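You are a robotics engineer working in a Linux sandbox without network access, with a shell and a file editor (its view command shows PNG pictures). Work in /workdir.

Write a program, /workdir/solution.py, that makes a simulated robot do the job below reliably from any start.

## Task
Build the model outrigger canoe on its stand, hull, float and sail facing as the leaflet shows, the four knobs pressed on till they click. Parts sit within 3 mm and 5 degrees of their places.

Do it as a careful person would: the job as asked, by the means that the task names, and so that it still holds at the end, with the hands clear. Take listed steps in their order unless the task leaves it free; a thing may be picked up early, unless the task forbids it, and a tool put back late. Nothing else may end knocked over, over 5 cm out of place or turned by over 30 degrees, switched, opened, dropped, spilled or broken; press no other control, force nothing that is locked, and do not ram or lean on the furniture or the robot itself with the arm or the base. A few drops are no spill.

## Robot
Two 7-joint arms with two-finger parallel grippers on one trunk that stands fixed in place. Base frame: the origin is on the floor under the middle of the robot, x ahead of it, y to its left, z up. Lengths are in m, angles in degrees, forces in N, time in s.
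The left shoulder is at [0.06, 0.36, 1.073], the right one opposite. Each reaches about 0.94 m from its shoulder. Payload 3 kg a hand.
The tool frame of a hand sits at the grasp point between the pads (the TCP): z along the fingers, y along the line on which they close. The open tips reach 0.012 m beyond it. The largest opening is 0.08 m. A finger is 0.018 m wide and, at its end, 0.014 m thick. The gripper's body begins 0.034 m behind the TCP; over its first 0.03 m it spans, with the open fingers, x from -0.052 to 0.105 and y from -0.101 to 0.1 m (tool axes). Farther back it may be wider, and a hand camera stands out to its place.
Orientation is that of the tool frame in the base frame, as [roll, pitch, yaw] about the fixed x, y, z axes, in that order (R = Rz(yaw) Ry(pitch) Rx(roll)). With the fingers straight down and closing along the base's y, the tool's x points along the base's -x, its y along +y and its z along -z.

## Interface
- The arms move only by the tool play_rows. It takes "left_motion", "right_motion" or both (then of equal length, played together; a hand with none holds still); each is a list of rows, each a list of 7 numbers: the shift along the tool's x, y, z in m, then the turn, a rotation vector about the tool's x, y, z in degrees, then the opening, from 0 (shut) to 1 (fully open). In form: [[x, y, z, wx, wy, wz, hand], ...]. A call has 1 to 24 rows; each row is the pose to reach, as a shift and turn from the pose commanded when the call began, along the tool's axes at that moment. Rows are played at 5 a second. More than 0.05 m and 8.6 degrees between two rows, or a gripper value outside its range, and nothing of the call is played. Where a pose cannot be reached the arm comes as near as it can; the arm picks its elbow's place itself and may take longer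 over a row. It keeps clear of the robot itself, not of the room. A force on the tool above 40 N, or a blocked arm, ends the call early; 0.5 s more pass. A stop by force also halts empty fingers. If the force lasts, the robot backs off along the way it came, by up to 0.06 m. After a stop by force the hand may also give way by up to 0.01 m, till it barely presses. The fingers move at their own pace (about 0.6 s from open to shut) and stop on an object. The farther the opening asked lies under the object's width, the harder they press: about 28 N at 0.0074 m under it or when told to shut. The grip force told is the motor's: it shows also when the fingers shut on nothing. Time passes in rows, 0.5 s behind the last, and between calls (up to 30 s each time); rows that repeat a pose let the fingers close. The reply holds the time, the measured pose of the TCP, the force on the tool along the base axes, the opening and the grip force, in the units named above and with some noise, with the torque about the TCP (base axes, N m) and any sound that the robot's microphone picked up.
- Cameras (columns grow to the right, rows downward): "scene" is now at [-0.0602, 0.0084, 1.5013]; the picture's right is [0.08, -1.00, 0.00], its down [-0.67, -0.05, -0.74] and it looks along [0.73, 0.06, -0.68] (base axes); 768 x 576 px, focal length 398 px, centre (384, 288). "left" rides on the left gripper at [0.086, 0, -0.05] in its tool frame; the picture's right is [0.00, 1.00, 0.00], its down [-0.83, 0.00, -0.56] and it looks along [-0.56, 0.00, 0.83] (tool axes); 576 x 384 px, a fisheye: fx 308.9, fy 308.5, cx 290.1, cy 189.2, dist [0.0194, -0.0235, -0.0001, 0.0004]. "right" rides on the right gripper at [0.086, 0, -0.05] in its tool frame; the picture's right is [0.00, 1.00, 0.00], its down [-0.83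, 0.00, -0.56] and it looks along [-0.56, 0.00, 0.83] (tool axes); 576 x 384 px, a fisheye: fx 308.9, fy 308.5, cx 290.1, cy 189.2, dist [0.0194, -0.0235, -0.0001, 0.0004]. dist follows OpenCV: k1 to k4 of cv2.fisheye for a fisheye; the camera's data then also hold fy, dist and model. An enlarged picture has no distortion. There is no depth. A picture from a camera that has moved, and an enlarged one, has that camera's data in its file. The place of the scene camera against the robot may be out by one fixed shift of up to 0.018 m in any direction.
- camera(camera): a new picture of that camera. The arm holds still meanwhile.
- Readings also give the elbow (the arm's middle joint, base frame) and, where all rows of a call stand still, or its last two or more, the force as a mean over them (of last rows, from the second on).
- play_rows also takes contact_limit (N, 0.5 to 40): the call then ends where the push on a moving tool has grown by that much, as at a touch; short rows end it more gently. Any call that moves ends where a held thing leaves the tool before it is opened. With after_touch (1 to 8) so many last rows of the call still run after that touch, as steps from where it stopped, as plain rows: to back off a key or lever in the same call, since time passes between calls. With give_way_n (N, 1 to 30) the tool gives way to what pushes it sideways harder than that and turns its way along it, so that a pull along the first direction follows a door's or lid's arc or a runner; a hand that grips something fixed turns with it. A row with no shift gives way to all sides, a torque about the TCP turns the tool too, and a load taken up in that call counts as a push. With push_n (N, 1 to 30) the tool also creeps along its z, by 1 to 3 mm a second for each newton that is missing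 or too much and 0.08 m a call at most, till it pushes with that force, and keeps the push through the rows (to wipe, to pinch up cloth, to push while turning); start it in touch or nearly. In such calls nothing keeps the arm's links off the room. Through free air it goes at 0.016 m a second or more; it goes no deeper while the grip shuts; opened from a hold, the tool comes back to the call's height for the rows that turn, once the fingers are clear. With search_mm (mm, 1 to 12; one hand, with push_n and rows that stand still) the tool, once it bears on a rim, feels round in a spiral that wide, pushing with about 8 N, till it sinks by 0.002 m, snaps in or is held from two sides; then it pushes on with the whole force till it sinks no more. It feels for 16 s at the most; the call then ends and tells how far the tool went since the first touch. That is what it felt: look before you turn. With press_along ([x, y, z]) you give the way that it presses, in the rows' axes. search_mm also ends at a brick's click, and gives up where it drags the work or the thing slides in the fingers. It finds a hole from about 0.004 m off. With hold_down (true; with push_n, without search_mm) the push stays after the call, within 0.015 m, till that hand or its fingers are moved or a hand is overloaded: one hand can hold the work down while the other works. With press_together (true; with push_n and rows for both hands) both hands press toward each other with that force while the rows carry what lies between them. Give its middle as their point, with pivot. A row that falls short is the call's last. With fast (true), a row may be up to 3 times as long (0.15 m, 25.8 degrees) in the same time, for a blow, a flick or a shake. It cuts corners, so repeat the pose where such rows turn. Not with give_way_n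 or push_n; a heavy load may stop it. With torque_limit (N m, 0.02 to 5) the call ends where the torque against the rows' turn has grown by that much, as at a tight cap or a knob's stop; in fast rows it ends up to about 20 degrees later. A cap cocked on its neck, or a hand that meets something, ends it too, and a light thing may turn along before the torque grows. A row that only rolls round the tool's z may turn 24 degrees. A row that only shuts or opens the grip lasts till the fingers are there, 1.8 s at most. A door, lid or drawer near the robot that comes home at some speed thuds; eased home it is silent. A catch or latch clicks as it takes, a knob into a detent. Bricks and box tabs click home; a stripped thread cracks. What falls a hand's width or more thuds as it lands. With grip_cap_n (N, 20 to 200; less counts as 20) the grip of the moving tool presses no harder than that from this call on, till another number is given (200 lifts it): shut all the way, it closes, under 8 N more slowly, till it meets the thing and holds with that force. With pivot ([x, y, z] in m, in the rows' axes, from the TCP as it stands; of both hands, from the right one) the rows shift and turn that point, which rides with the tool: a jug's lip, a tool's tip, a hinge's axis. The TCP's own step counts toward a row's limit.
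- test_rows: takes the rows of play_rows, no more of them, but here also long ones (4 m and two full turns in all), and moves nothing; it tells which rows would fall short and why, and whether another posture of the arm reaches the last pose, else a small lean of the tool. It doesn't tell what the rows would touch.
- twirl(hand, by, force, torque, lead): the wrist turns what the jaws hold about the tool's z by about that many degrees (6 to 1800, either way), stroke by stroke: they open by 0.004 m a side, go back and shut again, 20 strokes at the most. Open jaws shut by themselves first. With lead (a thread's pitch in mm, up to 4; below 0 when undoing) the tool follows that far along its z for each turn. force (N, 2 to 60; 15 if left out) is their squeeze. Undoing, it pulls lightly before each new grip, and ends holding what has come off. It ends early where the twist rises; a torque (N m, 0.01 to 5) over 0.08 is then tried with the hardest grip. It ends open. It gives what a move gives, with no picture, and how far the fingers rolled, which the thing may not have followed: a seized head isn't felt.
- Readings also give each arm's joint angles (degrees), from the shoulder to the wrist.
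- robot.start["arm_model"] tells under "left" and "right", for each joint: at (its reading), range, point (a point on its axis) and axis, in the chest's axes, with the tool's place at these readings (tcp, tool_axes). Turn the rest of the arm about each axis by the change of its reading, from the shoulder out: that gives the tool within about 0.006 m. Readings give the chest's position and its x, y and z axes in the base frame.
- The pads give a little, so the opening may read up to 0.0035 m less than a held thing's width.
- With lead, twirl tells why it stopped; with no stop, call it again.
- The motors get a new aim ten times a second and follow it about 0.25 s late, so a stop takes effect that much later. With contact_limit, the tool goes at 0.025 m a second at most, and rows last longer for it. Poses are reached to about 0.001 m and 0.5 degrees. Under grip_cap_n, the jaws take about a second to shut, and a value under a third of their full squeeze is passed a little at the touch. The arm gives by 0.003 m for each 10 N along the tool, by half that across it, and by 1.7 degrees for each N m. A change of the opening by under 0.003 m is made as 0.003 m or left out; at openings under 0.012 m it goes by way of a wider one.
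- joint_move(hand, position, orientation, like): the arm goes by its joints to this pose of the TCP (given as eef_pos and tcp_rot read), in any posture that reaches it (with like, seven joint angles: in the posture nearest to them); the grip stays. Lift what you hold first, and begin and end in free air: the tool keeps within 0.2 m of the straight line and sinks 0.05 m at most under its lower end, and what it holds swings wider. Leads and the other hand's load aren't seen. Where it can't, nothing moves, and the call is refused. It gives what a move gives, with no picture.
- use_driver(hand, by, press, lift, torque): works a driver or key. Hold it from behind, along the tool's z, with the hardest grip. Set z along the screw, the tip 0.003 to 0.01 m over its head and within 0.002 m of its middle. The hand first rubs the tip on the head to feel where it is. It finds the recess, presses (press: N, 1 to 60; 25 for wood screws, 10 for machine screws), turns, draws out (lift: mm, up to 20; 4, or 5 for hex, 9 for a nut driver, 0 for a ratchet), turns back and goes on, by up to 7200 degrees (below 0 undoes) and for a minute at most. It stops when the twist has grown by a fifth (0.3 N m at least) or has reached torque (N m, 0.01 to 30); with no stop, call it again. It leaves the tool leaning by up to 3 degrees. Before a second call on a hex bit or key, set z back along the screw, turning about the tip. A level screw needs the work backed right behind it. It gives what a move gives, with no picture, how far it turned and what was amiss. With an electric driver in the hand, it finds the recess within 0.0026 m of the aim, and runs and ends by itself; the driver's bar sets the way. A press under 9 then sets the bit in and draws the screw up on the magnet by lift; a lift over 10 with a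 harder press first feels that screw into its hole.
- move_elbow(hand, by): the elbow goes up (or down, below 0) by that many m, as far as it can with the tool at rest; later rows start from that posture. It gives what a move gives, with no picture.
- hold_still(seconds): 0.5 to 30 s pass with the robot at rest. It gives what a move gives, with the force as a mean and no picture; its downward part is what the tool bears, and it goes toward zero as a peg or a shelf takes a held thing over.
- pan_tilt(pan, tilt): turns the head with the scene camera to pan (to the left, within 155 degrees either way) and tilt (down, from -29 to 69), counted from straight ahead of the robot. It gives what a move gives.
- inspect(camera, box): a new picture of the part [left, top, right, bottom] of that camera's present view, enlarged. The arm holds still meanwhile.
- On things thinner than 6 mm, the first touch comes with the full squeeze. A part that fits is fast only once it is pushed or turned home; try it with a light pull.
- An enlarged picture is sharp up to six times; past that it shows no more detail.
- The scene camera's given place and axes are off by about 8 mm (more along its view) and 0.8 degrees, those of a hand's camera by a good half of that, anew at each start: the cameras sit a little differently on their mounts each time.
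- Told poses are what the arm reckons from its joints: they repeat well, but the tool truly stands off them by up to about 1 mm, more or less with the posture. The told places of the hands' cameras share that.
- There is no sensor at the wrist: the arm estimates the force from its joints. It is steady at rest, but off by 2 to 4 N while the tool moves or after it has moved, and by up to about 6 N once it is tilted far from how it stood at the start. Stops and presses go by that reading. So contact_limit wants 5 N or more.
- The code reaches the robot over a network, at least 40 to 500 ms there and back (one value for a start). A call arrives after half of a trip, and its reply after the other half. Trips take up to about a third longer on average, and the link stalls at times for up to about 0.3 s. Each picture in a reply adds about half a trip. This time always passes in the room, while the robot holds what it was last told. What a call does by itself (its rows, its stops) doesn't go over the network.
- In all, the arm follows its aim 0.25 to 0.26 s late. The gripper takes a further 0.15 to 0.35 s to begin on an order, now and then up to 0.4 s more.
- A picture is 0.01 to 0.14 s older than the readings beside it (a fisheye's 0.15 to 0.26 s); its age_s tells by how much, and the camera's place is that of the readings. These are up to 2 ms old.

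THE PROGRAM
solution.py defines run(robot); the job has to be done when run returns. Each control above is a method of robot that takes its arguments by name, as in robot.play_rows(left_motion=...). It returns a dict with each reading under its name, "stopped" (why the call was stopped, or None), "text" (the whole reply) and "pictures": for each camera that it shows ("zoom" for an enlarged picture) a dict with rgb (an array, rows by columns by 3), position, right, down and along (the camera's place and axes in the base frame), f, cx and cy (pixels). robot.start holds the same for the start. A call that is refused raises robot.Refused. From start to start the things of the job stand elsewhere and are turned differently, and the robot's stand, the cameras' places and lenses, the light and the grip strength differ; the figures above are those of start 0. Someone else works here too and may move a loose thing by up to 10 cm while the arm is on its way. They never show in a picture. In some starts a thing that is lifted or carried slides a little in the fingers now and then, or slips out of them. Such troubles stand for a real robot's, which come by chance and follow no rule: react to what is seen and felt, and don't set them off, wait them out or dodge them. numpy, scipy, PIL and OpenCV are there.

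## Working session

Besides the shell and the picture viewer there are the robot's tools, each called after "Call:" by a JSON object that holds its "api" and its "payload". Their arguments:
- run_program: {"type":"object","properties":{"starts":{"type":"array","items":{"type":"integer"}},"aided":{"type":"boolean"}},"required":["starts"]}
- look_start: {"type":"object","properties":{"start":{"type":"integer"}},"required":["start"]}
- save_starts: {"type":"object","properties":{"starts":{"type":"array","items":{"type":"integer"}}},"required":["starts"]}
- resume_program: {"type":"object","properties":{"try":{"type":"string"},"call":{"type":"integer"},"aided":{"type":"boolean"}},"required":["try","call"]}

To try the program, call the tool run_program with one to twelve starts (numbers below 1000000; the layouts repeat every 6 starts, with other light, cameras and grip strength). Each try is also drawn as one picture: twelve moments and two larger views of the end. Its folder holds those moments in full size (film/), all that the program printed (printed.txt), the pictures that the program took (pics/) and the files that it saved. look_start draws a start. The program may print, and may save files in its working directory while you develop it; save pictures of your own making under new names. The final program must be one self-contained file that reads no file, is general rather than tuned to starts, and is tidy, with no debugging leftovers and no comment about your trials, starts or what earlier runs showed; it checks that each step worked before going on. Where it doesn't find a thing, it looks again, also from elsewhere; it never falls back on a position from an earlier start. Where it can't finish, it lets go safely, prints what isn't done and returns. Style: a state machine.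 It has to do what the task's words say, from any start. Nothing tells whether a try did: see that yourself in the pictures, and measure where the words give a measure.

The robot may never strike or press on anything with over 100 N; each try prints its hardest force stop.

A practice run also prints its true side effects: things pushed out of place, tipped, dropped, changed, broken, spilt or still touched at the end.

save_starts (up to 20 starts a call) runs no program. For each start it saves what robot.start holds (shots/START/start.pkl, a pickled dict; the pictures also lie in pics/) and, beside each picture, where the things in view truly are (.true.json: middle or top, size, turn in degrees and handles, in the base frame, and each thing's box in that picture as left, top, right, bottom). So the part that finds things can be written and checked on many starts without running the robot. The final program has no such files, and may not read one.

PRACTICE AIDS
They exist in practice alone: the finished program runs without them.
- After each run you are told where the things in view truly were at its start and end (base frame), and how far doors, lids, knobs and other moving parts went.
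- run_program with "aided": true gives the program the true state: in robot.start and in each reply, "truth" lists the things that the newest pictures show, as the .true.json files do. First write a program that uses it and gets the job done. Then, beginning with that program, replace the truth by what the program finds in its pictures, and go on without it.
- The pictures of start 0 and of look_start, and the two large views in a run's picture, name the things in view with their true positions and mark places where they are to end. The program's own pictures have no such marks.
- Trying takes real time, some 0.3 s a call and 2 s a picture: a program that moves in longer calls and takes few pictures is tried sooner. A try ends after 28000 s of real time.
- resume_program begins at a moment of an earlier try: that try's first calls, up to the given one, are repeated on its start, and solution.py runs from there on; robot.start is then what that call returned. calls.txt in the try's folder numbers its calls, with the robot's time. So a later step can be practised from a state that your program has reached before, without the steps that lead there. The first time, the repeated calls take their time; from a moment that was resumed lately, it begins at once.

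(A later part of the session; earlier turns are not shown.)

Call:
{"api": "run_program", "payload": {"starts": [60,61,62,63,64,65,66,67,68,69,70,71]}}

```text
start 60: the program ran to its end; ended at 1208 s after 628 calls; force stops 0; side effects: none; picture: runs/053_start60/film.png
truly, at the start (base frame, m): canoe stand middle [0.804, 0.092, 0.751], turned -93.0 degrees; canoe hull middle [0.643, 0.061, 0.772], turned -81.0 degrees; outrigger float middle [0.865, 0.28, 0.772], turned 0.0 degrees; canoe sail middle [0.852, -0.254, 0.859], turned 155.0 degrees; deck cover middle [0.826, 0.35, 0.763], turned 163.0 degrees; canoe seat middle [0.606, 0.308, 0.749], turned -85.0 degrees; cross boom middle [0.788, -0.093, 0.745], turned -10.0 degrees; deck cover middle [0.842, 0.444, 0.763], turned 35.0 degrees; canoe seat middle [0.707, 0.4, 0.749], turned -92.0 degrees; cross boom middle [0.809, -0.151, 0.745], turned 2.0 degrees; boom knob middle [0.655, -0.194, 0.747], turned 160.0 degrees; boom knob middle [0.641, -0.245, 0.747], turned 145.0 degrees; boom knob middle [0.697, -0.166, 0.747], turned 165.0 degrees; boom knob middle [0.706, -0.224, 0.747], turned 162.0 degrees; mast holder middle [0.796, -0.229, 0.756], turned 155.0 degrees
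truly, at the end (base frame, m): canoe stand middle [0.803, 0.093, 0.751], turned -90.0 degrees; canoe hull middle [0.847, 0.092, 0.789], turned -90.0 degrees; outrigger float middle [0.752, 0.093, 0.789], turned -90.0 degrees; canoe sail middle [0.847, 0.13, 0.889], turned -90.0 degrees; deck cover middle [0.845, -0.055, 0.826], turned -92.0 degrees; canoe seat middle [0.847, 0.177, 0.802], turned 90.0 degrees; cross boom middle [0.799, 0.035, 0.808], turned 0.0 degrees; deck cover middle [0.848, 0.24, 0.826], turned 90.0 degrees; canoe seat middle [0.846, 0.007, 0.802], turned 89.0 degrees; cross boom middle [0.799, 0.15, 0.808], turned 0.0 degrees; boom knob middle [0.752, 0.035, 0.821], turned 161.0 degrees; boom knob middle [0.848, 0.15, 0.821], turned 161.0 degrees; boom knob middle [0.753, 0.151, 0.821], turned -101.0 degrees; boom knob middle [0.847, 0.034, 0.821], turned 178.0 degrees
Trouble: the seat is not where it was
The canoe is built.

start 61: the program ran to its end; ended at 830 s after 572 calls; force stops 0; side effects: none; picture: runs/053_start61/film.png
truly, at the start (base frame, m): canoe stand middle [0.829, 0.074, 0.751], turned -77.0 degrees; canoe hull middle [0.624, 0.056, 0.772], turned -91.0 degrees; outrigger float middle [0.812, 0.268, 0.772], turned -1.0 degrees; canoe sail middle [0.85, -0.276, 0.859], turned 153.0 degrees; deck cover middle [0.874, 0.346, 0.763], turned -153.0 degrees; canoe seat middle [0.78, 0.332, 0.749], turned -109.0 degrees; cross boom middle [0.802, -0.104, 0.745], turned -8.0 degrees; deck cover middle [0.804, 0.46, 0.763], turned 37.0 degrees; canoe seat middle [0.63, 0.388, 0.749], turned -99.0 degrees; cross boom middle [0.805, -0.15, 0.745], turned 2.0 degrees; boom knob middle [0.598,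 -0.184, 0.747], turned 168.0 degrees; boom knob middle [0.681, -0.155, 0.747], turned 169.0 degrees; boom knob middle [0.636, -0.168, 0.747], turned 179.0 degrees; boom knob middle [0.667, -0.217, 0.747], turned 169.0 degrees; mast holder middle [0.796, -0.249, 0.756], turned 153.0 degrees
truly, at the end (base frame, m): canoe stand middle [0.831, 0.071, 0.751], turned -90.0 degrees; canoe hull middle [0.875, 0.072, 0.789], turned -90.0 degrees; outrigger float middle [0.78, 0.07, 0.789], turned -90.0 degrees; canoe sail middle [0.875, 0.11, 0.889], turned -90.0 degrees; deck cover middle [0.874, 0.219, 0.826], turned 91.0 degrees; canoe seat middle [0.875, -0.013, 0.802], turned 90.0 degrees; cross boom middle [0.828, 0.014, 0.808], turned 1.0 degrees; deck cover middle [0.875, -0.076, 0.826], turned -90.0 degrees; canoe seat middle [0.874, 0.156, 0.802], turned -90.0 degrees; cross boom middle [0.827, 0.128, 0.808], turned 1.0 degrees; boom knob middle [0.876, 0.014, 0.821], turned -166.0 degrees; boom knob middle [0.78, 0.128, 0.821], turned 146.0 degrees; boom knob middle [0.781, 0.012, 0.821], turned 107.0 degrees; boom knob middle [0.875, 0.13, 0.821], turned 143.0 degrees
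The canoe is built.

start 62: the program ran to its end; ended at 1059 s after 648 calls; force stops 0; side effects: none; picture: runs/053_start62/film.png
truly, at the start (base frame, m): canoe stand middle [0.812, 0.076, 0.751], turned -86.0 degrees; canoe hull middle [0.673, 0.027, 0.772], turned -91.0 degrees; outrigger float middle [0.95, 0.273, 0.772], turned 5.0 degrees; canoe sail middle [0.861, -0.255, 0.859], turned 171.0 degrees; deck cover middle [0.785, 0.361, 0.763], turned 176.0 degrees; canoe seat middle [0.649, 0.298, 0.749], turned -108.0 degrees; cross boom middle [0.805, -0.115, 0.745], turned -2.0 degrees; deck cover middle [0.894, 0.451, 0.763], turned 29.0 degrees; canoe seat middle [0.66, 0.367, 0.749], turned -65.0 degrees; cross boom middle [0.828, -0.168, 0.745], turned 6.0 degrees; boom knob middle [0.623, -0.209, 0.747], turned -152.0 degrees; boom knob middle [0.708, -0.278, 0.747], turned -169.0 degrees; boom knob middle [0.613, -0.061, 0.747], turned -162.0 degrees; boom knob middle [0.672, -0.231, 0.747], turned 158.0 degrees; mast holder middle [0.801, -0.246, 0.756], turned 171.0 degrees
truly, at the end (base frame, m): canoe stand middle [0.809, 0.076, 0.751], turned -90.0 degrees; canoe hull middle [0.853, 0.076, 0.789], turned -90.0 degrees; outrigger float middle [0.758, 0.075, 0.789], turned -90.0 degrees; canoe sail middle [0.853, 0.114, 0.889], turned -90.0 degrees; deck cover middle [0.853, -0.072, 0.826], turned -90.0 degrees; canoe seat middle [0.853, 0.16, 0.802], turned 90.0 degrees; cross boom middle [0.806, 0.018, 0.808], turned 0.0 degrees; deck cover middle [0.852, 0.223, 0.826], turned 91.0 degrees; canoe seat middle [0.853, -0.009, 0.802], turned -90.0 degrees; cross boom middle [0.805, 0.133, 0.808], turned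 0.0 degrees; boom knob middle [0.759, 0.017, 0.821], turned -152.0 degrees; boom knob middle [0.854, 0.018, 0.821], turned -152.0 degrees; boom knob middle [0.853, 0.134, 0.821], turned -137.0 degrees; boom knob middle [0.758, 0.133, 0.821], turned 162.0 degrees
The canoe is built.

start 63: the program ran to its end; ended at 1051 s after 695 calls; force stops 0; side effects: none; picture: runs/053_start63/film.png
truly, at the start (base frame, m): canoe stand middle [0.808, 0.098, 0.751], turned -98.0 degrees; canoe hull middle [0.662, 0.077, 0.772], turned -91.0 degrees; outrigger float middle [0.843, 0.269, 0.772], turned -2.0 degrees; canoe sail middle [0.89, -0.255, 0.859], turned 152.0 degrees; deck cover middle [0.823, 0.354, 0.763], turned -171.0 degrees; canoe seat middle [0.615, 0.337, 0.749], turned -80.0 degrees; cross boom middle [0.871, -0.083, 0.745], turned 0.0 degrees; deck cover middle [0.722, 0.469, 0.763], turned 18.0 degrees; canoe seat middle [0.825, 0.443, 0.749], turned -130.0 degrees; cross boom middle [0.795, -0.152, 0.745], turned 1.0 degrees; boom knob middle [0.579, -0.171, 0.747], turned -155.0 degrees; boom knob middle [0.742, -0.294, 0.747], turned -170.0 degrees; boom knob middle [0.722, -0.078, 0.747], turned -142.0 degrees; boom knob middle [0.675, -0.149, 0.747], turned 158.0 degrees
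truly, at the end (base frame, m): canoe stand middle [0.806, 0.1, 0.751], turned -89.0 degrees; canoe hull middle [0.851, 0.101, 0.789], turned -89.0 degrees; outrigger float middle [0.756, 0.1, 0.789], turned -89.0 degrees; canoe sail middle [0.85, 0.139, 0.889], turned -89.0 degrees; deck cover middle [0.848, 0.248, 0.826], turned 92.0 degrees; canoe seat middle [0.849, 0.185, 0.802], turned 91.0 degrees; cross boom middle [0.802, 0.157, 0.808], turned 1.0 degrees; deck cover middle [0.852, -0.047, 0.826], turned -91.0 degrees; canoe seat middle [0.851, 0.016, 0.802], turned 91.0 degrees; cross boom middle [0.804, 0.043, 0.808], turned 1.0 degrees; boom knob middle [0.85, 0.159, 0.821], turned -132.0 degrees; boom knob middle [0.852, 0.043, 0.821], turned -142.0 degrees; boom knob middle [0.755, 0.158, 0.821], turned 103.0 degrees; boom knob middle [0.757, 0.042, 0.821], turned -120.0 degrees
Trouble: the stand is not where it was
The canoe is built.

start 64: the program ran to its end; ended at 1100 s after 588 calls; force stops 0; side effects: none; picture: runs/053_start64/film.png
truly, at the start (base frame, m): canoe stand middle [0.8, 0.099, 0.751], turned -91.0 degrees; canoe hull middle [0.635, 0.071, 0.772], turned -97.0 degrees; outrigger float middle [0.833, 0.268, 0.772], turned -4.0 degrees; canoe sail middle [0.87, -0.212, 0.859], turned -153.0 degrees; deck cover middle [0.925, 0.349, 0.763], turned 180.0 degrees; canoe seat middle [0.824, 0.335, 0.749], turned -54.0 degrees; cross boom middle [0.776, -0.069, 0.745], turned 0.0 degrees; deck cover middle [0.827, 0.451, 0.763], turned -20.0 degrees; canoe seat middle [0.706, 0.36, 0.749], turned -120.0 degrees; cross boom middle [0.808, -0.15, 0.745], turned 0.0 degrees; boom knob middle [0.677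, -0.199, 0.747], turned -176.0 degrees; boom knob middle [0.67, -0.166, 0.747], turned 175.0 degrees; boom knob middle [0.733, -0.107, 0.747], turned -155.0 degrees; boom knob middle [0.618, -0.224, 0.747], turned -153.0 degrees; mast holder middle [0.815, -0.24, 0.756], turned -153.0 degrees
truly, at the end (base frame, m): canoe stand middle [0.799, 0.103, 0.751], turned -90.0 degrees; canoe hull middle [0.844, 0.103, 0.789], turned -90.0 degrees; outrigger float middle [0.749, 0.103, 0.789], turned -91.0 degrees; canoe sail middle [0.844, 0.141, 0.889], turned -90.0 degrees; deck cover middle [0.844, 0.25, 0.826], turned 91.0 degrees; canoe seat middle [0.843, 0.018, 0.802], turned -91.0 degrees; cross boom middle [0.796, 0.046, 0.808], turned 180.0 degrees; deck cover middle [0.842, -0.044, 0.826], turned -91.0 degrees; canoe seat middle [0.844, 0.188, 0.802], turned 90.0 degrees; cross boom middle [0.797, 0.161, 0.808], turned 0.0 degrees; boom knob middle [0.844, 0.161, 0.821], turned 155.0 degrees; boom knob middle [0.748, 0.045, 0.821], turned 135.0 degrees; boom knob middle [0.749, 0.161, 0.821], turned 103.0 degrees; boom knob middle [0.843, 0.045, 0.821], turned -124.0 degrees
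The canoe is built.

start 65: the program ran to its end; ended at 905 s after 575 calls; force stops 0; side effects: none; picture: runs/053_start65/film.png
truly, at the start (base frame, m): canoe stand middle [0.806, 0.091, 0.751], turned -95.0 degrees; canoe hull middle [0.654, 0.05, 0.772], turned -95.0 degrees; outrigger float middle [0.806, 0.269, 0.772], turned 2.0 degrees; canoe sail middle [0.859, -0.279, 0.859], turned -175.0 degrees; deck cover middle [0.791, 0.345, 0.763], turned 170.0 degrees; canoe seat middle [0.631, 0.345, 0.749], turned -79.0 degrees; cross boom middle [0.801, -0.088, 0.745], turned 0.0 degrees; deck cover middle [0.804, 0.453, 0.763], turned 34.0 degrees; canoe seat middle [0.668, 0.4, 0.749], turned -81.0 degrees; cross boom middle [0.855, -0.143, 0.745], turned 6.0 degrees; boom knob middle [0.755, -0.181, 0.747], turned -156.0 degrees; boom knob middle [0.629, -0.207, 0.747], turned 170.0 degrees; boom knob middle [0.807, -0.208, 0.747], turned -161.0 degrees; boom knob middle [0.673, -0.229, 0.747], turned 167.0 degrees
truly, at the end (base frame, m): canoe stand middle [0.809, 0.092, 0.751], turned -90.0 degrees; canoe hull middle [0.853, 0.092, 0.789], turned -90.0 degrees; outrigger float middle [0.758, 0.091, 0.789], turned -90.0 degrees; canoe sail middle [0.853, 0.13, 0.889], turned -90.0 degrees; deck cover middle [0.852, 0.239, 0.826], turned 91.0 degrees; canoe seat middle [0.853, 0.007, 0.802], turned -90.0 degrees; cross boom middle [0.806, 0.034, 0.808], turned 0.0 degrees; deck cover middle [0.853, -0.056, 0.826], turned -90.0 degrees; canoe seat middle [0.852, 0.176, 0.802], turned 90.0 degrees; cross boom middle [0.805, 0.149, 0.808], turned 1.0 degrees; boom knob middle [0.759, 0.033, 0.821], turned -108.0 degrees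; boom knob middle [0.853, 0.15, 0.821], turned 170.0 degrees; boom knob middle [0.758, 0.149, 0.821], turned -88.0 degrees; boom knob middle [0.853, 0.034, 0.821], turned -171.0 degrees
The canoe is built.

start 66: the program ran to its end; ended at 895 s after 586 calls; force stops 0; side effects: none; picture: runs/053_start66/film.png
truly, at the start (base frame, m): canoe stand middle [0.804, 0.091, 0.751], turned -93.0 degrees; canoe hull middle [0.643, 0.061, 0.772], turned -81.0 degrees; outrigger float middle [0.865, 0.279, 0.772], turned 0.0 degrees; canoe sail middle [0.852, -0.254, 0.859], turned 155.0 degrees; deck cover middle [0.826, 0.349, 0.763], turned 163.0 degrees; canoe seat middle [0.606, 0.308, 0.749], turned -85.0 degrees; cross boom middle [0.788, -0.094, 0.745], turned -10.0 degrees; deck cover middle [0.842, 0.443, 0.763], turned 35.0 degrees; canoe seat middle [0.707, 0.399, 0.749], turned -92.0 degrees; cross boom middle [0.809, -0.151, 0.745], turned 2.0 degrees; boom knob middle [0.655, -0.194, 0.747], turned 160.0 degrees; boom knob middle [0.641, -0.245, 0.747], turned 145.0 degrees; boom knob middle [0.697, -0.166, 0.747], turned 165.0 degrees; boom knob middle [0.706, -0.224, 0.747], turned 162.0 degrees
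truly, at the end (base frame, m): canoe stand middle [0.802, 0.091, 0.751], turned -89.0 degrees; canoe hull middle [0.846, 0.091, 0.789], turned -89.0 degrees; outrigger float middle [0.751, 0.09, 0.789], turned -89.0 degrees; canoe sail middle [0.846, 0.129, 0.889], turned -89.0 degrees; deck cover middle [0.847, -0.056, 0.826], turned -89.0 degrees; canoe seat middle [0.845, 0.176, 0.802], turned 91.0 degrees; cross boom middle [0.799, 0.033, 0.808], turned 1.0 degrees; deck cover middle [0.844, 0.239, 0.826], turned 92.0 degrees; canoe seat middle [0.847, 0.006, 0.802], turned 91.0 degrees; cross boom middle [0.797, 0.148, 0.808], turned 1.0 degrees; boom knob middle [0.752, 0.032, 0.821], turned 144.0 degrees; boom knob middle [0.846, 0.149, 0.821], turned 151.0 degrees; boom knob middle [0.751, 0.148, 0.821], turned 78.0 degrees; boom knob middle [0.847, 0.033, 0.821], turned -176.0 degrees
The canoe is built.

start 67: the program ran to its end; ended at 1161 s after 554 calls; force stops 0; side effects: none; picture: runs/053_start67/film.png
truly, at the start (base frame, m): canoe stand middle [0.829, 0.074, 0.751], turned -77.0 degrees; canoe hull middle [0.624, 0.056, 0.772], turned -91.0 degrees; outrigger float middle [0.812, 0.268, 0.772], turned -1.0 degrees; canoe sail middle [0.85, -0.276, 0.859], turned 153.0 degrees; deck cover middle [0.874, 0.346, 0.763], turned -153.0 degrees; canoe seat middle [0.78, 0.332, 0.749], turned -109.0 degrees; cross boom middle [0.802, -0.104, 0.745], turned -8.0 degrees; deck cover middle [0.804, 0.46, 0.763], turned 37.0 degrees; canoe seat middle [0.63, 0.388, 0.749], turned -99.0 degrees; cross boom middle [0.805, -0.15, 0.745], turned 2.0 degrees; boom knob middle [0.598, -0.184, 0.747], turned 168.0 degrees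; boom knob middle [0.681, -0.155, 0.747], turned 169.0 degrees; boom knob middle [0.636, -0.168, 0.747], turned 179.0 degrees; boom knob middle [0.667, -0.217, 0.747], turned 169.0 degrees
truly, at the end (base frame, m): canoe stand middle [0.627, 0.073, 0.751], turned -89.0 degrees; canoe hull middle [0.672, 0.073, 0.789], turned -89.0 degrees; outrigger float middle [0.577, 0.072, 0.789], turned -90.0 degrees; canoe sail middle [0.85, -0.276, 0.859], turned 153.0 degrees; deck cover middle [0.67, 0.22, 0.826], turned 90.0 degrees; canoe seat middle [0.673, -0.013, 0.802], turned 91.0 degrees; cross boom middle [0.625, 0.015, 0.808], turned 0.0 degrees; deck cover middle [0.673, -0.075, 0.826], turned -89.0 degrees; canoe seat middle [0.671, 0.158, 0.802], turned -89.0 degrees; cross boom middle [0.88, -0.186, 0.745], turned 2.0 degrees; boom knob middle [0.598, -0.184, 0.747], turned 168.0 degrees; boom knob middle [0.681, -0.155, 0.747], turned 169.0 degrees; boom knob middle [0.636, -0.168, 0.747], turned 179.0 degrees; boom knob middle [0.667, -0.217, 0.747], turned 169.0 degrees
Trouble: the boom is not where it was
Trouble: no grip serves the stern boom
Trouble: no grip serves the stern boom
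Trouble: no grip serves the stern boom
Trouble: no grip serves the stern boom
Trouble: no grip serves the stern boom
Trouble: no grip serves the stern boom
Trouble: no grip serves the stern boom
Trouble: no grip serves the stern boom
Trouble: no grip serves the stern boom
Trouble: no grip serves the stern boom
Trouble: no grip serves the stern boom
Trouble: no grip serves the stern boom
Trouble: no grip serves the stern boom
Not done: stern boom, bow knob of the hull, stern knob of the hull, bow knob of the float, stern knob of the float, sail

start 68: the program ran to its end; ended at 3433 s after 2173 calls; force stops 0; side effects: none; picture: runs/053_start68/film.png
truly, at the start (base frame, m): canoe stand middle [0.812, 0.076, 0.751], turned -86.0 degrees; canoe hull middle [0.673, 0.027, 0.772], turned -91.0 degrees; outrigger float middle [0.95, 0.273, 0.772], turned 5.0 degrees; canoe sail middle [0.861, -0.255, 0.859], turned 171.0 degrees; deck cover middle [0.785, 0.361, 0.763], turned 176.0 degrees; canoe seat middle [0.649, 0.298, 0.749], turned -108.0 degrees; cross boom middle [0.805, -0.115, 0.745], turned -2.0 degrees; deck cover middle [0.894, 0.451, 0.763], turned 29.0 degrees; canoe seat middle [0.66, 0.367, 0.749], turned -65.0 degrees; cross boom middle [0.828, -0.168, 0.745], turned 6.0 degrees; boom knob middle [0.623, -0.209, 0.747], turned -152.0 degrees; boom knob middle [0.708, -0.278, 0.747], turned -169.0 degrees; boom knob middle [0.613, -0.061, 0.747], turned -162.0 degrees; boom knob middle [0.672, -0.231, 0.747], turned 158.0 degrees; mast holder middle [0.801, -0.246, 0.756], turned 171.0 degrees
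truly, at the end (base frame, m): canoe stand middle [0.624, 0.074, 0.751], turned -90.0 degrees; canoe hull middle [0.669, 0.074, 0.789], turned -90.0 degrees; outrigger float middle [0.574, 0.074, 0.789], turned -90.0 degrees; canoe sail middle [0.666, 0.113, 0.889], turned -90.0 degrees; deck cover middle [0.669, -0.073, 0.826], turned -90.0 degrees; canoe seat middle [0.669, -0.011, 0.802], turned 90.0 degrees; cross boom middle [0.622, 0.016, 0.808], turned 1.0 degrees; deck cover middle [0.67, 0.223, 0.826], turned 90.0 degrees; canoe seat middle [0.669, 0.16, 0.802], turned 90.0 degrees; cross boom middle [0.622, 0.132, 0.808], turned 0.0 degrees; boom knob middle [0.669, 0.132, 0.821], turned -147.0 degrees; boom knob middle [0.575, 0.016, 0.821], turned -137.0 degrees; boom knob middle [0.669, 0.016, 0.821], turned 4.0 degrees; boom knob middle [0.574, 0.132, 0.821], turned 146.0 degrees
Trouble: the sail does not sit in its place
Trouble: no sail is in sight
Trouble: no sail is in sight
Trouble: no sail is in sight
Trouble: no sail is in sight
Trouble: no sail is in sight
Trouble: no sail is in sight
Trouble: no sail is in sight
Trouble: no sail is in sight
Trouble: no sail is in sight
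Trouble: no sail is in sight
Trouble: no sail is in sight
Trouble: no sail is in sight
Trouble: no sail is in sight
Not done: sail

start 69: the program ran to its end; ended at 920 s after 641 calls; force stops 0; side effects: none; picture: runs/053_start69/film.png
truly, at the start (base frame, m): canoe stand middle [0.808, 0.098, 0.751], turned -98.0 degrees; canoe hull middle [0.662, 0.077, 0.772], turned -91.0 degrees; outrigger float middle [0.843, 0.269, 0.772], turned -2.0 degrees; canoe sail middle [0.89, -0.255, 0.859], turned 152.0 degrees; deck cover middle [0.823, 0.354, 0.763], turned -171.0 degrees; canoe seat middle [0.615, 0.337, 0.749], turned -80.0 degrees; cross boom middle [0.871, -0.083, 0.745], turned 0.0 degrees; deck cover middle [0.722, 0.469, 0.763], turned 18.0 degrees; canoe seat middle [0.825, 0.443, 0.749], turned -130.0 degrees; cross boom middle [0.795, -0.152, 0.745], turned 1.0 degrees; boom knob middle [0.579, -0.171, 0.747], turned -155.0 degrees; boom knob middle [0.742, -0.294, 0.747], turned -170.0 degrees; boom knob middle [0.722, -0.078, 0.747], turned -142.0 degrees; boom knob middle [0.675, -0.149, 0.747], turned 158.0 degrees
truly, at the end (base frame, m): canoe stand middle [0.805, 0.103, 0.751], turned -90.0 degrees; canoe hull middle [0.849, 0.104, 0.789], turned -90.0 degrees; outrigger float middle [0.755, 0.103, 0.789], turned -90.0 degrees; canoe sail middle [0.85, 0.142, 0.889], turned -90.0 degrees; deck cover middle [0.848, 0.251, 0.826], turned 91.0 degrees; canoe seat middle [0.849, 0.189, 0.802], turned 90.0 degrees; cross boom middle [0.802, 0.161, 0.808], turned 1.0 degrees; deck cover middle [0.849, -0.044, 0.826], turned -91.0 degrees; canoe seat middle [0.849, 0.019, 0.802], turned 90.0 degrees; cross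 boom middle [0.802, 0.046, 0.808], turned 1.0 degrees; boom knob middle [0.85, 0.046, 0.821], turned -159.0 degrees; boom knob middle [0.849, 0.162, 0.821], turned -173.0 degrees; boom knob middle [0.754, 0.161, 0.821], turned 107.0 degrees; boom knob middle [0.755, 0.045, 0.821], turned 134.0 degrees
Trouble: the cover left the left hand
The canoe is built.

start 70: the program ran to its end; ended at 1035 s after 647 calls; force stops 0; side effects: none; picture: runs/053_start70/film.png
truly, at the start (base frame, m): canoe stand middle [0.8, 0.099, 0.751], turned -92.0 degrees; canoe hull middle [0.635, 0.071, 0.772], turned -97.0 degrees; outrigger float middle [0.833, 0.268, 0.772], turned -4.0 degrees; canoe sail middle [0.87, -0.212, 0.859], turned -153.0 degrees; deck cover middle [0.925, 0.349, 0.763], turned 180.0 degrees; canoe seat middle [0.824, 0.335, 0.749], turned -54.0 degrees; cross boom middle [0.776, -0.07, 0.745], turned 0.0 degrees; deck cover middle [0.827, 0.451, 0.763], turned -20.0 degrees; canoe seat middle [0.707, 0.359, 0.749], turned -120.0 degrees; cross boom middle [0.808, -0.151, 0.745], turned 0.0 degrees; boom knob middle [0.677, -0.199, 0.747], turned -176.0 degrees; boom knob middle [0.669, -0.166, 0.747], turned 175.0 degrees; boom knob middle [0.733, -0.107, 0.747], turned -155.0 degrees; boom knob middle [0.618, -0.224, 0.747], turned -153.0 degrees; mast holder middle [0.815, -0.24, 0.756], turned -153.0 degrees
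truly, at the end (base frame, m): canoe stand middle [0.799, 0.098, 0.751], turned -90.0 degrees; canoe hull middle [0.844, 0.098, 0.789], turned -90.0 degrees; outrigger float middle [0.749, 0.098, 0.789], turned -90.0 degrees; canoe sail middle [0.844, 0.136, 0.889], turned -90.0 degrees; deck cover middle [0.844, 0.246, 0.826], turned 90.0 degrees; canoe seat middle [0.843, 0.013, 0.802], turned -91.0 degrees; cross boom middle [0.796, 0.041, 0.808], turned 180.0 degrees; deck cover middle [0.842, -0.049, 0.826], turned -91.0 degrees; canoe seat middle [0.844, 0.183, 0.802], turned 90.0 degrees; cross boom middle [0.796, 0.156, 0.808], turned 1.0 degrees; boom knob middle [0.749, 0.04, 0.821], turned -178.0 degrees; boom knob middle [0.844, 0.156, 0.821], turned 148.0 degrees; boom knob middle [0.749, 0.156, 0.821], turned 126.0 degrees; boom knob middle [0.844, 0.04, 0.821], turned -135.0 degrees
Trouble: the boom left the right hand
The canoe is built.

start 71: the program ran to its end; ended at 920 s after 576 calls; force stops 0; side effects: none; picture: runs/053_start71/film.png
truly, at the start (base frame, m): canoe stand middle [0.806, 0.091, 0.751], turned -96.0 degrees; canoe hull middle [0.654, 0.05, 0.772], turned -95.0 degrees; outrigger float middle [0.806, 0.269, 0.772], turned 2.0 degrees; canoe sail middle [0.859, -0.279, 0.859], turned -175.0 degrees; deck cover middle [0.792, 0.344, 0.763], turned 170.0 degrees; canoe seat middle [0.631, 0.345, 0.749], turned -79.0 degrees; cross boom middle [0.801, -0.088, 0.745], turned 0.0 degrees; deck cover middle [0.804, 0.452, 0.763], turned 34.0 degrees; canoe seat middle [0.668, 0.4, 0.749], turned -81.0 degrees; cross boom middle [0.855, -0.143, 0.745], turned 6.0 degrees; boom knob middle [0.755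, -0.181, 0.747], turned -156.0 degrees; boom knob middle [0.629, -0.207, 0.747], turned 170.0 degrees; boom knob middle [0.807, -0.208, 0.747], turned -161.0 degrees; boom knob middle [0.673, -0.229, 0.747], turned 167.0 degrees; mast holder middle [0.798, -0.285, 0.756], turned -175.0 degrees
truly, at the end (base frame, m): canoe stand middle [0.807, 0.093, 0.751], turned -90.0 degrees; canoe hull middle [0.851, 0.093, 0.789], turned -90.0 degrees; outrigger float middle [0.756, 0.093, 0.789], turned -90.0 degrees; canoe sail middle [0.851, 0.131, 0.889], turned -90.0 degrees; deck cover middle [0.85, 0.24, 0.826], turned 91.0 degrees; canoe seat middle [0.851, 0.177, 0.802], turned 90.0 degrees; cross boom middle [0.803, 0.036, 0.808], turned 0.0 degrees; deck cover middle [0.85, -0.055, 0.826], turned -91.0 degrees; canoe seat middle [0.851, 0.008, 0.802], turned -90.0 degrees; cross boom middle [0.803, 0.15, 0.808], turned 0.0 degrees; boom knob middle [0.756, 0.035, 0.821], turned -114.0 degrees; boom knob middle [0.851, 0.035, 0.821], turned -168.0 degrees; boom knob middle [0.756, 0.151, 0.821], turned -63.0 degrees; boom knob middle [0.851, 0.151, 0.821], turned -166.0 degrees
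The canoe is built.
```

```bash
cd /workdir; cat /tmp/sim2.txt | cut -c1-330; echo; grep -n -E "^==|SAY" runs/053_start68/log.txt | grep -A14 "pick sail" | head -30
```

```text
100 OK 211 [] slide_stand: <cover lean 0 [663. 297.]>
101 OK 283 [] slide_stand: <seat lean 180 [732. 212.]> slide_stand: p_aside:seat [l -28/0] (let go lean 100 fall 2) <seat lean 79 [676. 401.]> p_aside:seat [l 22/0] (let go lean 30 fall 0) <seat lean 0 [676. 398.]>
102 OK 145 [] slide_stand: p_aside:cover [l -8/0] <boom lean 90 [ 856. -123.]> p_aside:boom [r -9/0] (let go lean 41 fall 0) <boom lean 0 [ 769. -140.]>
103 OK 296 [] p_aside:knob [r 0/0] slide_stand: <knob lean 90 [717. -24.]> slide_stand: p_aside:knob [r 36/-0] (let go lean 67 fall 2) <knob lean 90 [ 638. -240.]> p_aside:knob [r -23/3] (let go lean 22 fall 3) <knob lean 0 [ 652. -243.]> slide_stand:
104 OK 232 [] p_aside:float [l 8/0] <float lean 83 [733. 521.]> p_aside:float [l -15/0] (let go lean 0 fall 0) <float lean 0 [675. 530.]> slide_stand:
105 OK 241 [] p_aside:float [l 24/0] p_aside:seat [l 0/0] slide_stand: <cover lean 159 [788. 211.]> p_aside:cover [l 1/-0] (let go lean 110 fall 3) <cover lean 159 [626. 532.]> p_aside:cover [l 39/-0] (let go lean 50 fall 1) <cover lean 0 [651. 496.]>
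106 FAIL 179 ['Trouble: no grip serves the stern seat', 'Not done: stern seat, bow boom, stern boom, bow knob of the hull, ster'] p_aside:cover [l 0/0] slide_stand: <seat lean 79 ON [627.  -2.]>
107 OK 139 [] slide_stand: <boom lean 90 [ 733. -102.]> p_aside:boom [r 3/0] (let go lean 54 fall 0) <boom lean 0 [ 603. -326.]>
108 OK 121 [] p_aside:float [l 24/0] p_aside:seat [l 0/0] slide_stand: <knob lean 132 [ 668. -273.]> p_aside:knob [r 47/-2] (let go lean 58 fall 1) <knob lean 90 [ 641. -264.]> p_aside:knob [r -5/3] (let go lean 36 fall 2) <knob lean 0 [ 656. -265.]>
109 OK 121 [] p_aside:float [l 8/0] <float lean 83 [779. 486.]> p_aside:knob [r -8/0] p_aside:float [l -7/0] (let go lean 0 fall 1) <float lean 0 [674. 556.]> slide_stand:
110 OK 101 [] slide_stand: <cover lean 90 [755. 461.]> p_aside:cover [l -2/-0] (let go lean 10 fall 0) <cover lean 0 [676. 502.]>
111 FAIL 112 ['Trouble: no grip serves the stern seat', 'Not done: stern seat, bow boom, stern boom, bow knob of the hull, ster'] p_aside:float [l -16/0] slide_stand: <seat lean 79 ON [635. -24.]>
112 OK 89 [] p_aside:float [l 8/0] p_aside:seat [l 0/0] slide_stand: <boom lean 90 [ 732. -118.]> p_aside:boom [r -1/0] (let go lean 45 fall 0) <boom lean 0 [ 608. -318.]>
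113 OK 92 [] p_aside:float [l -16/0] slide_stand: <knob lean 0 [ 772. -184.]>
114 OK 92 [] slide_stand: <float lean 83 [781. 252.]> p_aside:float [l -7/-0] (let go lean 0 fall 1) <float lean 0 [676. 506.]> p_aside:cover [l -8/0]
115 FAIL 71 ['Trouble: no grip serves the stern cover', 'Not done: stern cover, bow seat, stern seat, bow boom, stern boom, bow'] p_aside:float [l -16/0] p_aside:seat [l 0/0] p_aside:seat [l 0/0] slide_stand: <cover lean 90 [901. 355.]>
116 OK 92 [] p_aside:float [l -16/0] p_aside:seat [l 0/0] <seat lean 0 [595. 362.]> slide_stand:
117 OK 120 [] p_aside:float [l -8/0] p_aside:seat [l 0/0] slide_stand: <boom lean 90 [ 730. -116.]> p_aside:boom [r 5/-0] (let go lean 41 fall 0) <boom lean 0 [ 645. -214.]>
118 OK 128 [] p_aside:float [l -8/0] slide_stand: <knob lean 0 [720. 117.]> slide_stand:
119 OK 103 [] slide_stand: <float lean 83 [704. 263.]> p_aside:float [l 16/3] (let go lean 28 fall 0) <float lean 0 [650. 548.]>

817:== pick sail (call 600, 164s cpu)
832:== bring sail (call 614, 166s cpu)
843:== align sail (call 621, 169s cpu)
856:== enter sail (call 629, 170s cpu)
865:== seat sail (call 634, 171s cpu)
870:== check sail (call 638, 171s cpu)
874:SAY Trouble: the sail does not sit in its place
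875:== recover sail (call 640, 172s cpu)
876:== review sail (call 640, 172s cpu)
993:== choose sail (call 755, 198s cpu)
994:SAY Trouble: no sail is in sight
995:== recover sail (call 755, 198s cpu)
996:== review sail (call 755, 198s cpu)
1112:== choose sail (call 869, 224s cpu)
1113:SAY Trouble: no sail is in sight
```

```bash
cd /workdir; n=$(grep -n "== pick sail" runs/053_start68/log.txt | head -1 | cut -d: -f1); sed -n "$n,+110p" runs/053_start68/log.txt | cut -c1-210
```

```text
== pick sail (call 600, 164s cpu)
c601 931.4 play_rows r 6  [668.1 -25.4 940.4] yaw 14 F [ 0.1 -1.9 -1.1] w 31.9 g 0 j3 -2 j7 14 ey -0.24 
c602 933.3 play_rows r 6  [ 780.8 -215.  1013. ] yaw -5 F [ 1.2 -1.2 -0.5] w 31.9 g 0 j3 -10 j7 14 ey -0.29 
c603 934.5 play_rows r 2  [ 800.2 -246.9 1004.1] yaw -9 F [ 1.6 -0.9 -0.7] w 31.9 g 0 j3 -11 j7 15 ey -0.30 
c605 view 114 right f=486
   fit sail q 0.87 p 0.69 c 0.99 n 196 d [ 5.59 -0.42  0.85  0.11  0.36 -0.64] at [ 806.  -248.3  747.9] 170.7 [0.2 0.2]
c606 937.5 play_rows r 1  [ 806.6 -247.2  984.7] yaw -9 F [ 1.  -0.6  0.4] w 31.9 g 0 j3 -10 j7 15 ey -0.30 
c608 view 115 right f=476
   fit sail q 0.88 p 0.72 c 1.00 n 203 d [-1.27  0.49 -1.22  0.14  0.87 -0.09] at [ 804.7 -247.8  746.7] 170.6 [1.1 0.1]
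c609 940.5 play_rows r 2  [ 809.1 -247.1  971.3] yaw -9 F [ 0.7 -2.1 -0.3] w 31.9 g 0 j3 -10 j7 15 ey -0.30 
c610 941.7 play_rows r 3  [ 809.  -247.8  958.1] yaw -9 F [ 1.7 -1.1 -0.1] w 31.9 g 0 j3 -10 j7 15 ey -0.30 
c611 943.2 play_rows r 2  [ 809.  -247.8  958.5] yaw -9 F [ 1.7 -1.2  0.7] w 11.5 g 37 j3 -10 j7 15 ey -0.30 
c612 944.9 play_rows r 5  [ 809.  -247.7  998.7] yaw -9 F [-0.5 -2.1 -0.2] w 12.0 g 36 j3 -10 j7 15 ey -0.30 
c614 view 116 right f=398
   fit sail q 0.90 p 0.80 c 1.00 n 155 d [ 0.26  0.51  0.2   0.07 -0.33  0.11] at [ 804.9 -247.9  787.3] 170.7 [1.1 0.1]
== bring sail (call 614, 166s cpu)
c615 950.1 play_rows r 7  [ 767.5 -118.4 1021.8] yaw 34 F [ 0.7 -3.  -2. ] w 12.0 g 36 j3 -2 j7 -15 ey -0.27 
c616 952.2 play_rows r 7  [ 725.1   13.2 1047.2] yaw 77 F [ 0.8 -2.  -1.2] w 12.0 g 36 j3 7 j7 -46 ey -0.23 
c617 954.3 play_rows r 7  [ 669.1   49.6 1034.1] yaw 90 F [ 1.3 -1.5 -1.5] w 12.0 g 36 j3 10 j7 -53 ey -0.23 
c619 view 117 right f=477
   fit sail q 0.77 p 0.78 c 0.99 n 183 d [ 0.71 -5.99  1.02 -1.1  -0.17  0.99] at [669.2  44.5 824. ] -89.1 [-0.1  0.9]
   fit sail q 0.86 p 0.79 c 1.00 n 199 d [ 0.82 -8.37  2.15 -1.05 -0.2   0.03] at [669.3  42.1 825.1] -90.1 [-0.1  0.8]
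c621 view 118 right f=1384
   fit hull q 0.87 p 0.84 c 0.25 n 279 d [ 0.68 -0.46 -0.01 -0.    0.   -0.21] at [669.9  73.1 757. ] -90.3 [0. 0.]
   fit foot q 0.73 p 0.66 c 1.00 n 89 d [ 0.    2.28 -0.02  0.6  -0.   -0.  ] at [669.3  44.4 825.1] -90.1 [-0.1  0.2]
   fit foot q 0.37 p 0.27 c 1.00 n 88 d [ 1.15 -1.4   0.05 -0.37 -0.3  -0.01] at [669.7  49.  822.9] -90.1 [-0.2  0.2]
== align sail (call 621, 169s cpu)
c622 959.8 play_rows r 3  [ 669.8   53.9 1017.6] yaw 90 F [ 1.6 -2.1 -0.3] w 12.0 g 36 j3 10 j7 -53 ey -0.23 
c624 view 119 right f=469
   fit sail q 0.85 p 0.80 c 0.96 n 196 d [-0.01 -0.41  0.1  -0.03  0.01  0.02] at [670.1  49.9 808.7] -90.0 [-0.1 -0.2]
   fit sail q 0.84 p 0.79 c 0.96 n 194 d [-0.01 -0.42  0.3   0.09  0.02  0.02] at [670.1  49.9 808.9] -90.0 [-0.1 -0.4]
c626 view 120 right f=1344
   fit hull q 0.86 p 0.84 c 0.27 n 294 d [ 0.2   0.09 -0.01 -0.    0.    0.  ] at [670.1  73.2 757. ] -90.3 [0. 0.]
   fit foot q 0.72 p 0.65 c 0.88 n 86 d [ 0.13  0.37  0.05  0.09 -0.03  0.03] at [670.2  50.2 808.8] -90.0 [-0.1 -0.3]
   fit foot q 0.71 p 0.65 c 0.87 n 86 d [ 0.12 -0.17  0.05 -0.05 -0.03  0.03] at [670.2  50.2 808.5] -90.0 [-0.1 -0.2]
c627 965.8 play_rows r 6  [ 670.    52.5 1014.8] yaw 90 F [ 0.6 -2.1 -0.8] w 12.0 g 36 j3 10 j7 -53 ey -0.23 
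c628 967.6 play_rows r 6  [ 669.9   52.5 1014. ] yaw 90 F [ 0.9 -1.4  0.2] w 12.0 g 36 j3 10 j7 -53 ey -0.23 
c629 969.5 play_rows r 6  [ 669.6   52.9 1014.7] yaw 90 F [ 1.5 -0.6 -0.8] w 12.0 g 36 j3 10 j7 -53 ey -0.23 
   MISS sail align enter probe 0 [ 0.18  0.02 27.7 ]
== enter sail (call 629, 170s cpu)
c630 971.0 play_rows r 4  [ 669.7   53.  1007.2] yaw 90 F [ 0.6 -2.1  0.3] w 12.0 g 36 j3 10 j7 -52 ey -0.23 
c632 view 121 right f=469
   fit sail q 0.85 p 0.83 c 0.98 n 192 d [ 0.01 -0.17  0.01  0.06 -0.    0.  ] at [670.2  49.4 798.4] -90.0 [-0.1 -0.4]
c634 view 122 right f=1324
   fit hull q 0.88 p 0.84 c 0.21 n 282 d [-0.07  0.11 -0.01 -0.   -0.    0.01] at [670.1  73.3 757. ] -90.3 [-0.  0.]
   fit foot q 0.65 p 0.56 c 0.86 n 72 d [ 0.04  0.08  0.04  0.02 -0.01 -0.01] at [670.3  49.5 798.4] -90.0 [-0.1 -0.4]
   fit foot q 0.64 p 0.55 c 0.86 n 72 d [ 0.17  0.06  0.04  0.01 -0.04 -0.01] at [670.3  49.5 798.2] -90.0 [-0.1 -0.3]
   MISS sail enter seat probe 0 [ 0.2  -0.3  20.45]
== seat sail (call 634, 171s cpu)
c635 977.6 play_rows r 10  [669.6  53.1 989.2] yaw 90 F [ 0.7 -1.3  2. ] w 12.0 g 36 j3 10 j7 -52 ey -0.23 
c636 978.5 play_rows r 1  [669.6  53.2 989.2] yaw 90 F [ 0.8 -1.2  2. ] w 12.0 g 35 j3 10 j7 -52 ey -0.23 
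c637 979.8 play_rows r 2  [669.4  52.9 988.7] yaw 90 F [ 1.1 -0.8 -0.2] w 33.1 g 0 j3 10 j7 -52 ey -0.23 
c638 981.2 play_rows r 4  [ 669.3   52.8 1028.4] yaw 90 F [ 0.2 -1.6 -1.1] w 33.1 g 0 j3 11 j7 -53 ey -0.23 
== check sail (call 638, 171s cpu)
c640 view 123 right f=381
   fit hull q 0.82 p 0.79 c 0.39 n 117 d [-0.32 -0.32 -0.   -0.   -0.   -0.02] at [669.8  73.  757. ] -90.3 [-0.  0.]
   fit sail q 0.82 p 0.83 c 0.95 n 157 d [ 0.35 -2.14  2.94 -2.25 -0.08 -0.05] at [670.   46.8 780.9] -90.3 [-0.1  2.3]
SAY Trouble: the sail does not sit in its place
== recover sail (call 640, 172s cpu)
== review sail (call 640, 172s cpu)
c641 986.0 play_rows r 6  [ 553.6 -137.5 1039.2] yaw 48 F [ 1.1 -1.4  0.2] w 33.1 g 0 j3 5 j7 -24 ey -0.33 
c642 987.9 play_rows r 6  [ 439.4 -328.3 1048.7] yaw 7 F [ 1.9 -1.3 -0.5] w 33.1 g 0 j3 -5 j7 0 ey -0.38 
c643 988.7 play_rows r 1  [ 420.5 -360.  1050. ] yaw 0 F [ 1.1 -0.6  0. ] w 33.1 g 0 j3 -6 j7 3 ey -0.38 
c644 991.8 play_rows l 6  [ 524.2  356.1 1103.3] yaw 0 F [ 2.6 -1.5  0.5] w 0.0 g 26 j3 5 j7 -2 ey 0.35 
c645 992.9 play_rows l 2  [ 550.1  290.6 1120.6] yaw 0 F [ 3.  -0.2  0.3] w 0.0 g 26 j3 11 j7 7 ey 0.34 
c646 994.8 play_rows l 2  [ 550.4  289.6 1120.4] yaw 0 F [1.7 0.3 0.4] w 0.0 g 26 j3 11 j7 7 ey 0.34 
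c648 view 124 left f=286
c649 998.8 play_rows l 6  [ 475.9  485.2 1066. ] yaw -0 F [ 1.8 -0.5 -0.1] w 0.0 g 26 j3 -6 j7 -16 ey 0.36 
c650 999.9 play_rows l 2  [ 449.8  550.2 1050.7] yaw -0 F [ 2.  -1.6  0.3] w 0.0 g 26 j3 -11 j7 -23 ey 0.37 
c651 1002.2 play_rows r 6  [ 515.1 -188.3 1117.8] yaw -0 F [ 1.1 -1.9 -0.2] w 0.0 g 28 j3 10 j7 24 ey -0.35 
c652 1003.3 play_rows r 1  [ 529.8 -159.5 1130.5] yaw 0 F [ 0.3 -1.4  0.1] w 0.0 g 28 j3 12 j7 27 ey -0.35 
c653 1004.4 play_rows r 2  [ 529.7 -159.6 1130.5] yaw 0 F [ 0.3 -1.1  0. ] w 0.0 g 28 j3 12 j7 27 ey -0.35 
c655 view 125 right f=285
c656 1011.1 play_rows r 6  [ 601.6  -73.3 1094.9] yaw -33 F [ 0.7 -2.1 -0.2] w 79.7 g 0 j3 19 j7 68 ey -0.31 
c657 1012.4 joint_move r   [ 601.3  -73.7 1095. ] yaw -33 F [ 1.3 -2.4 -0.5] w 79.7 g 0 j3 4 j7 66 ey -0.30 
c658 1014.3 play_rows r 6  [ 673.9   15.2 1060.1] yaw -67 F [ 1.8 -2.  -0.1] w 79.7 g 0 j3 -0 j7 96 ey -0.24 
c659 1015.6 play_rows r 3  [ 709.8   58.2 1043.9] yaw -84 F [-0.2 -2.9 -0.1] w 79.7 g 0 j3 -1 j7 112 ey -0.22 
c661 view 126 right f=334
c662 1019.6 play_rows r 6  [ 646.2   69.8 1077.1] yaw -66 F [ 1.  -1.4  0. ] w 79.7 g 0 j3 1 j7 100 ey -0.22 
c663 1021.5 play_rows r 6  [ 678.5   94.9 1063.7] yaw -32 F [ 0.6 -2.2  0.8] w 79.7 g 0 j3 3 j7 70 ey -0.19 
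c664 1023.2 play_rows r 5  [ 706.1  114.  1054. ] yaw -3 F [ 0.1 -1.5 -0.8] w 79.7 g 0 j3 5 j7 44 ey -0.18 
c666 view 127 right f=285
c667 1026.8 play_rows r 6  [ 704.2  115.9 1053.7] yaw 40 F [ 1.1 -2.1 -0.2] w 79.7 g 0 j3 14 j7 0 ey -0.20 
c668 1028.6 play_rows r 5  [ 704.4  116.4 1052.5] yaw 76 F [ 1.  -0.2 -0.6] w 79.7 g 0 j3 22 j7 -37 ey -0.21 
c669 1029.8 joint_move r   [ 704.8  115.7 1053. ] yaw 76 F [ 0.9 -1.8 -0.5] w 79.7 g 0 j3 12 j7 -39 ey -0.20 
c670 1031.0 joint_move r   [ 704.2  116.3 1052.2] yaw 76 F [ 1.3 -1.7  0.9] w 79.7 g 0 j3 2 j7 -42 ey -0.19 
c672 view 128 right f=285
c673 1034.9 play_rows r 6  [ 630.6  120.7 1082.6] yaw 93 F [ 0.4 -1.6  0.5] w 79.7 g 0 j3 5 j7 -54 ey -0.21 
c674 1036.8 play_rows r 6  [ 641.6  129.5 1060.3] yaw 128 F [ 0.2 -1.8 -1.1] w 79.7 g 0 j3 7 j7 -85 ey -0.18 
c675 1038.6 play_rows r 6  [ 650.9  138.  1043.5] yaw 157 F [ 0.6 -0.2  0.1] w 79.7 g 0 j3 9 j7 -109 ey -0.18 
c677 view 129 right f=338
   RECOGNISE sail [126, 127, 128, 129] None
c678 1043.8 play_rows r 6  [ 590.5    7.6 1043.5] yaw 115 F [ 1.2 -1.8 -0.2] w 79.7 g 0 j3 1 j7 -75 ey -0.25 
c679 1045.7 play_rows r 6  [ 530.7 -122.2 1046.5] yaw 75 F [ 0.6 -1.3  0. ] w 79.7 g 0 j3 -4 j7 -46 ey -0.32 
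c680 1047.8 play_rows r 7  [ 470.3 -250.8 1049.2] yaw 34 F [ 0.9 -1.   0.2] w 79.7 g 0 j3 -7 j7 -16 ey -0.38 
c681 1049.5 play_rows r 5  [ 420.2 -360.1 1050.8] yaw 0 F [ 0.6 -1.5  0.7] w 79.7 g 0 j3 -11 j7 6 ey -0.40 
c682 1052.7 play_rows l 6  [ 629.7  438.3 1092.5] yaw 0 F [ 2.9 -1.3 -0.4] w 0.0 g 26 j3 -2 j7 -10 ey 0.37 
c683 1053.6 play_rows l 1  [ 659.7  420.8 1100.6] yaw 0 F [ 1.5 -1.4 -0.7] w 0.0 g 26 j3 -1 j7 -7 ey 0.37 
c684 1055.4 play_rows l 2  [ 660.6  420.5 1099.2] yaw 0 F [ 3.  -0.8 -1.1] w 0.0 g 26 j3 -1 j7 -8 ey 0.37 
c686 view 130 left f=285
c687 1059.7 play_rows l 6  [ 479.6  532.1 1057.4] yaw -0 F [ 3.2 -0.7  0.8] w 0.0 g 26 j3 -10 j7 -21 ey 0.37 
c688 1060.6 play_rows l 1  [ 450.3  550.1 1049.4] yaw -0 F [ 2.2 -0.5 -0.1] w 0.0 g 26 j3 -11 j7 -23 ey 0.37 
c689 1063.4 play_rows r 6  [ 529.4 -174.2 1088.1] yaw 0 F [ 0.9 -2.2 -0.8] w 0.0 g 18 j3 3 j7 25 ey -0.35 
c690 1065.0 play_rows r 5  [ 619.7  -20.6 1120.2] yaw 0 F [ 0.  -1.9 -0.3] w 0.0 g 18 j3 10 j7 41 ey -0.29 
c691 1066.1 play_rows r 2  [ 619.6  -20.8 1120.4] yaw 0 F [ 0.4 -1.6 -0.3] w 0.0 g 18 j3 10 j7 41 ey -0.29 
c693 view 131 right f=285
c694 1072.0 play_rows r 6  [ 644.4   -7.3 1087.7] yaw -32 F [ 0.2 -1.7 -0.3] w 79.9 g 0 j3 7 j7 69 ey -0.26 
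c695 1073.9 play_rows r 6  [ 667.4    4.5 1056.3] yaw -64 F [ 1.  -1.3  0.4] w 79.9 g 0 j3 5 j7 95 ey -0.25 
c696 1075.5 play_rows r 4  [ 683.6   14.2 1034.7] yaw -85 F [ 0.7 -0.3  0.3] w 79.9 g 0 j3 4 j7 111 ey -0.25 
c698 view 132 right f=339
c699 1079.5 play_rows r 6  [ 682.5   38.  1039.2] yaw -51 F [ 1.5 -1.4 -0.5] w 79.9 g 0 j3 6 j7 84 ey -0.23 
```

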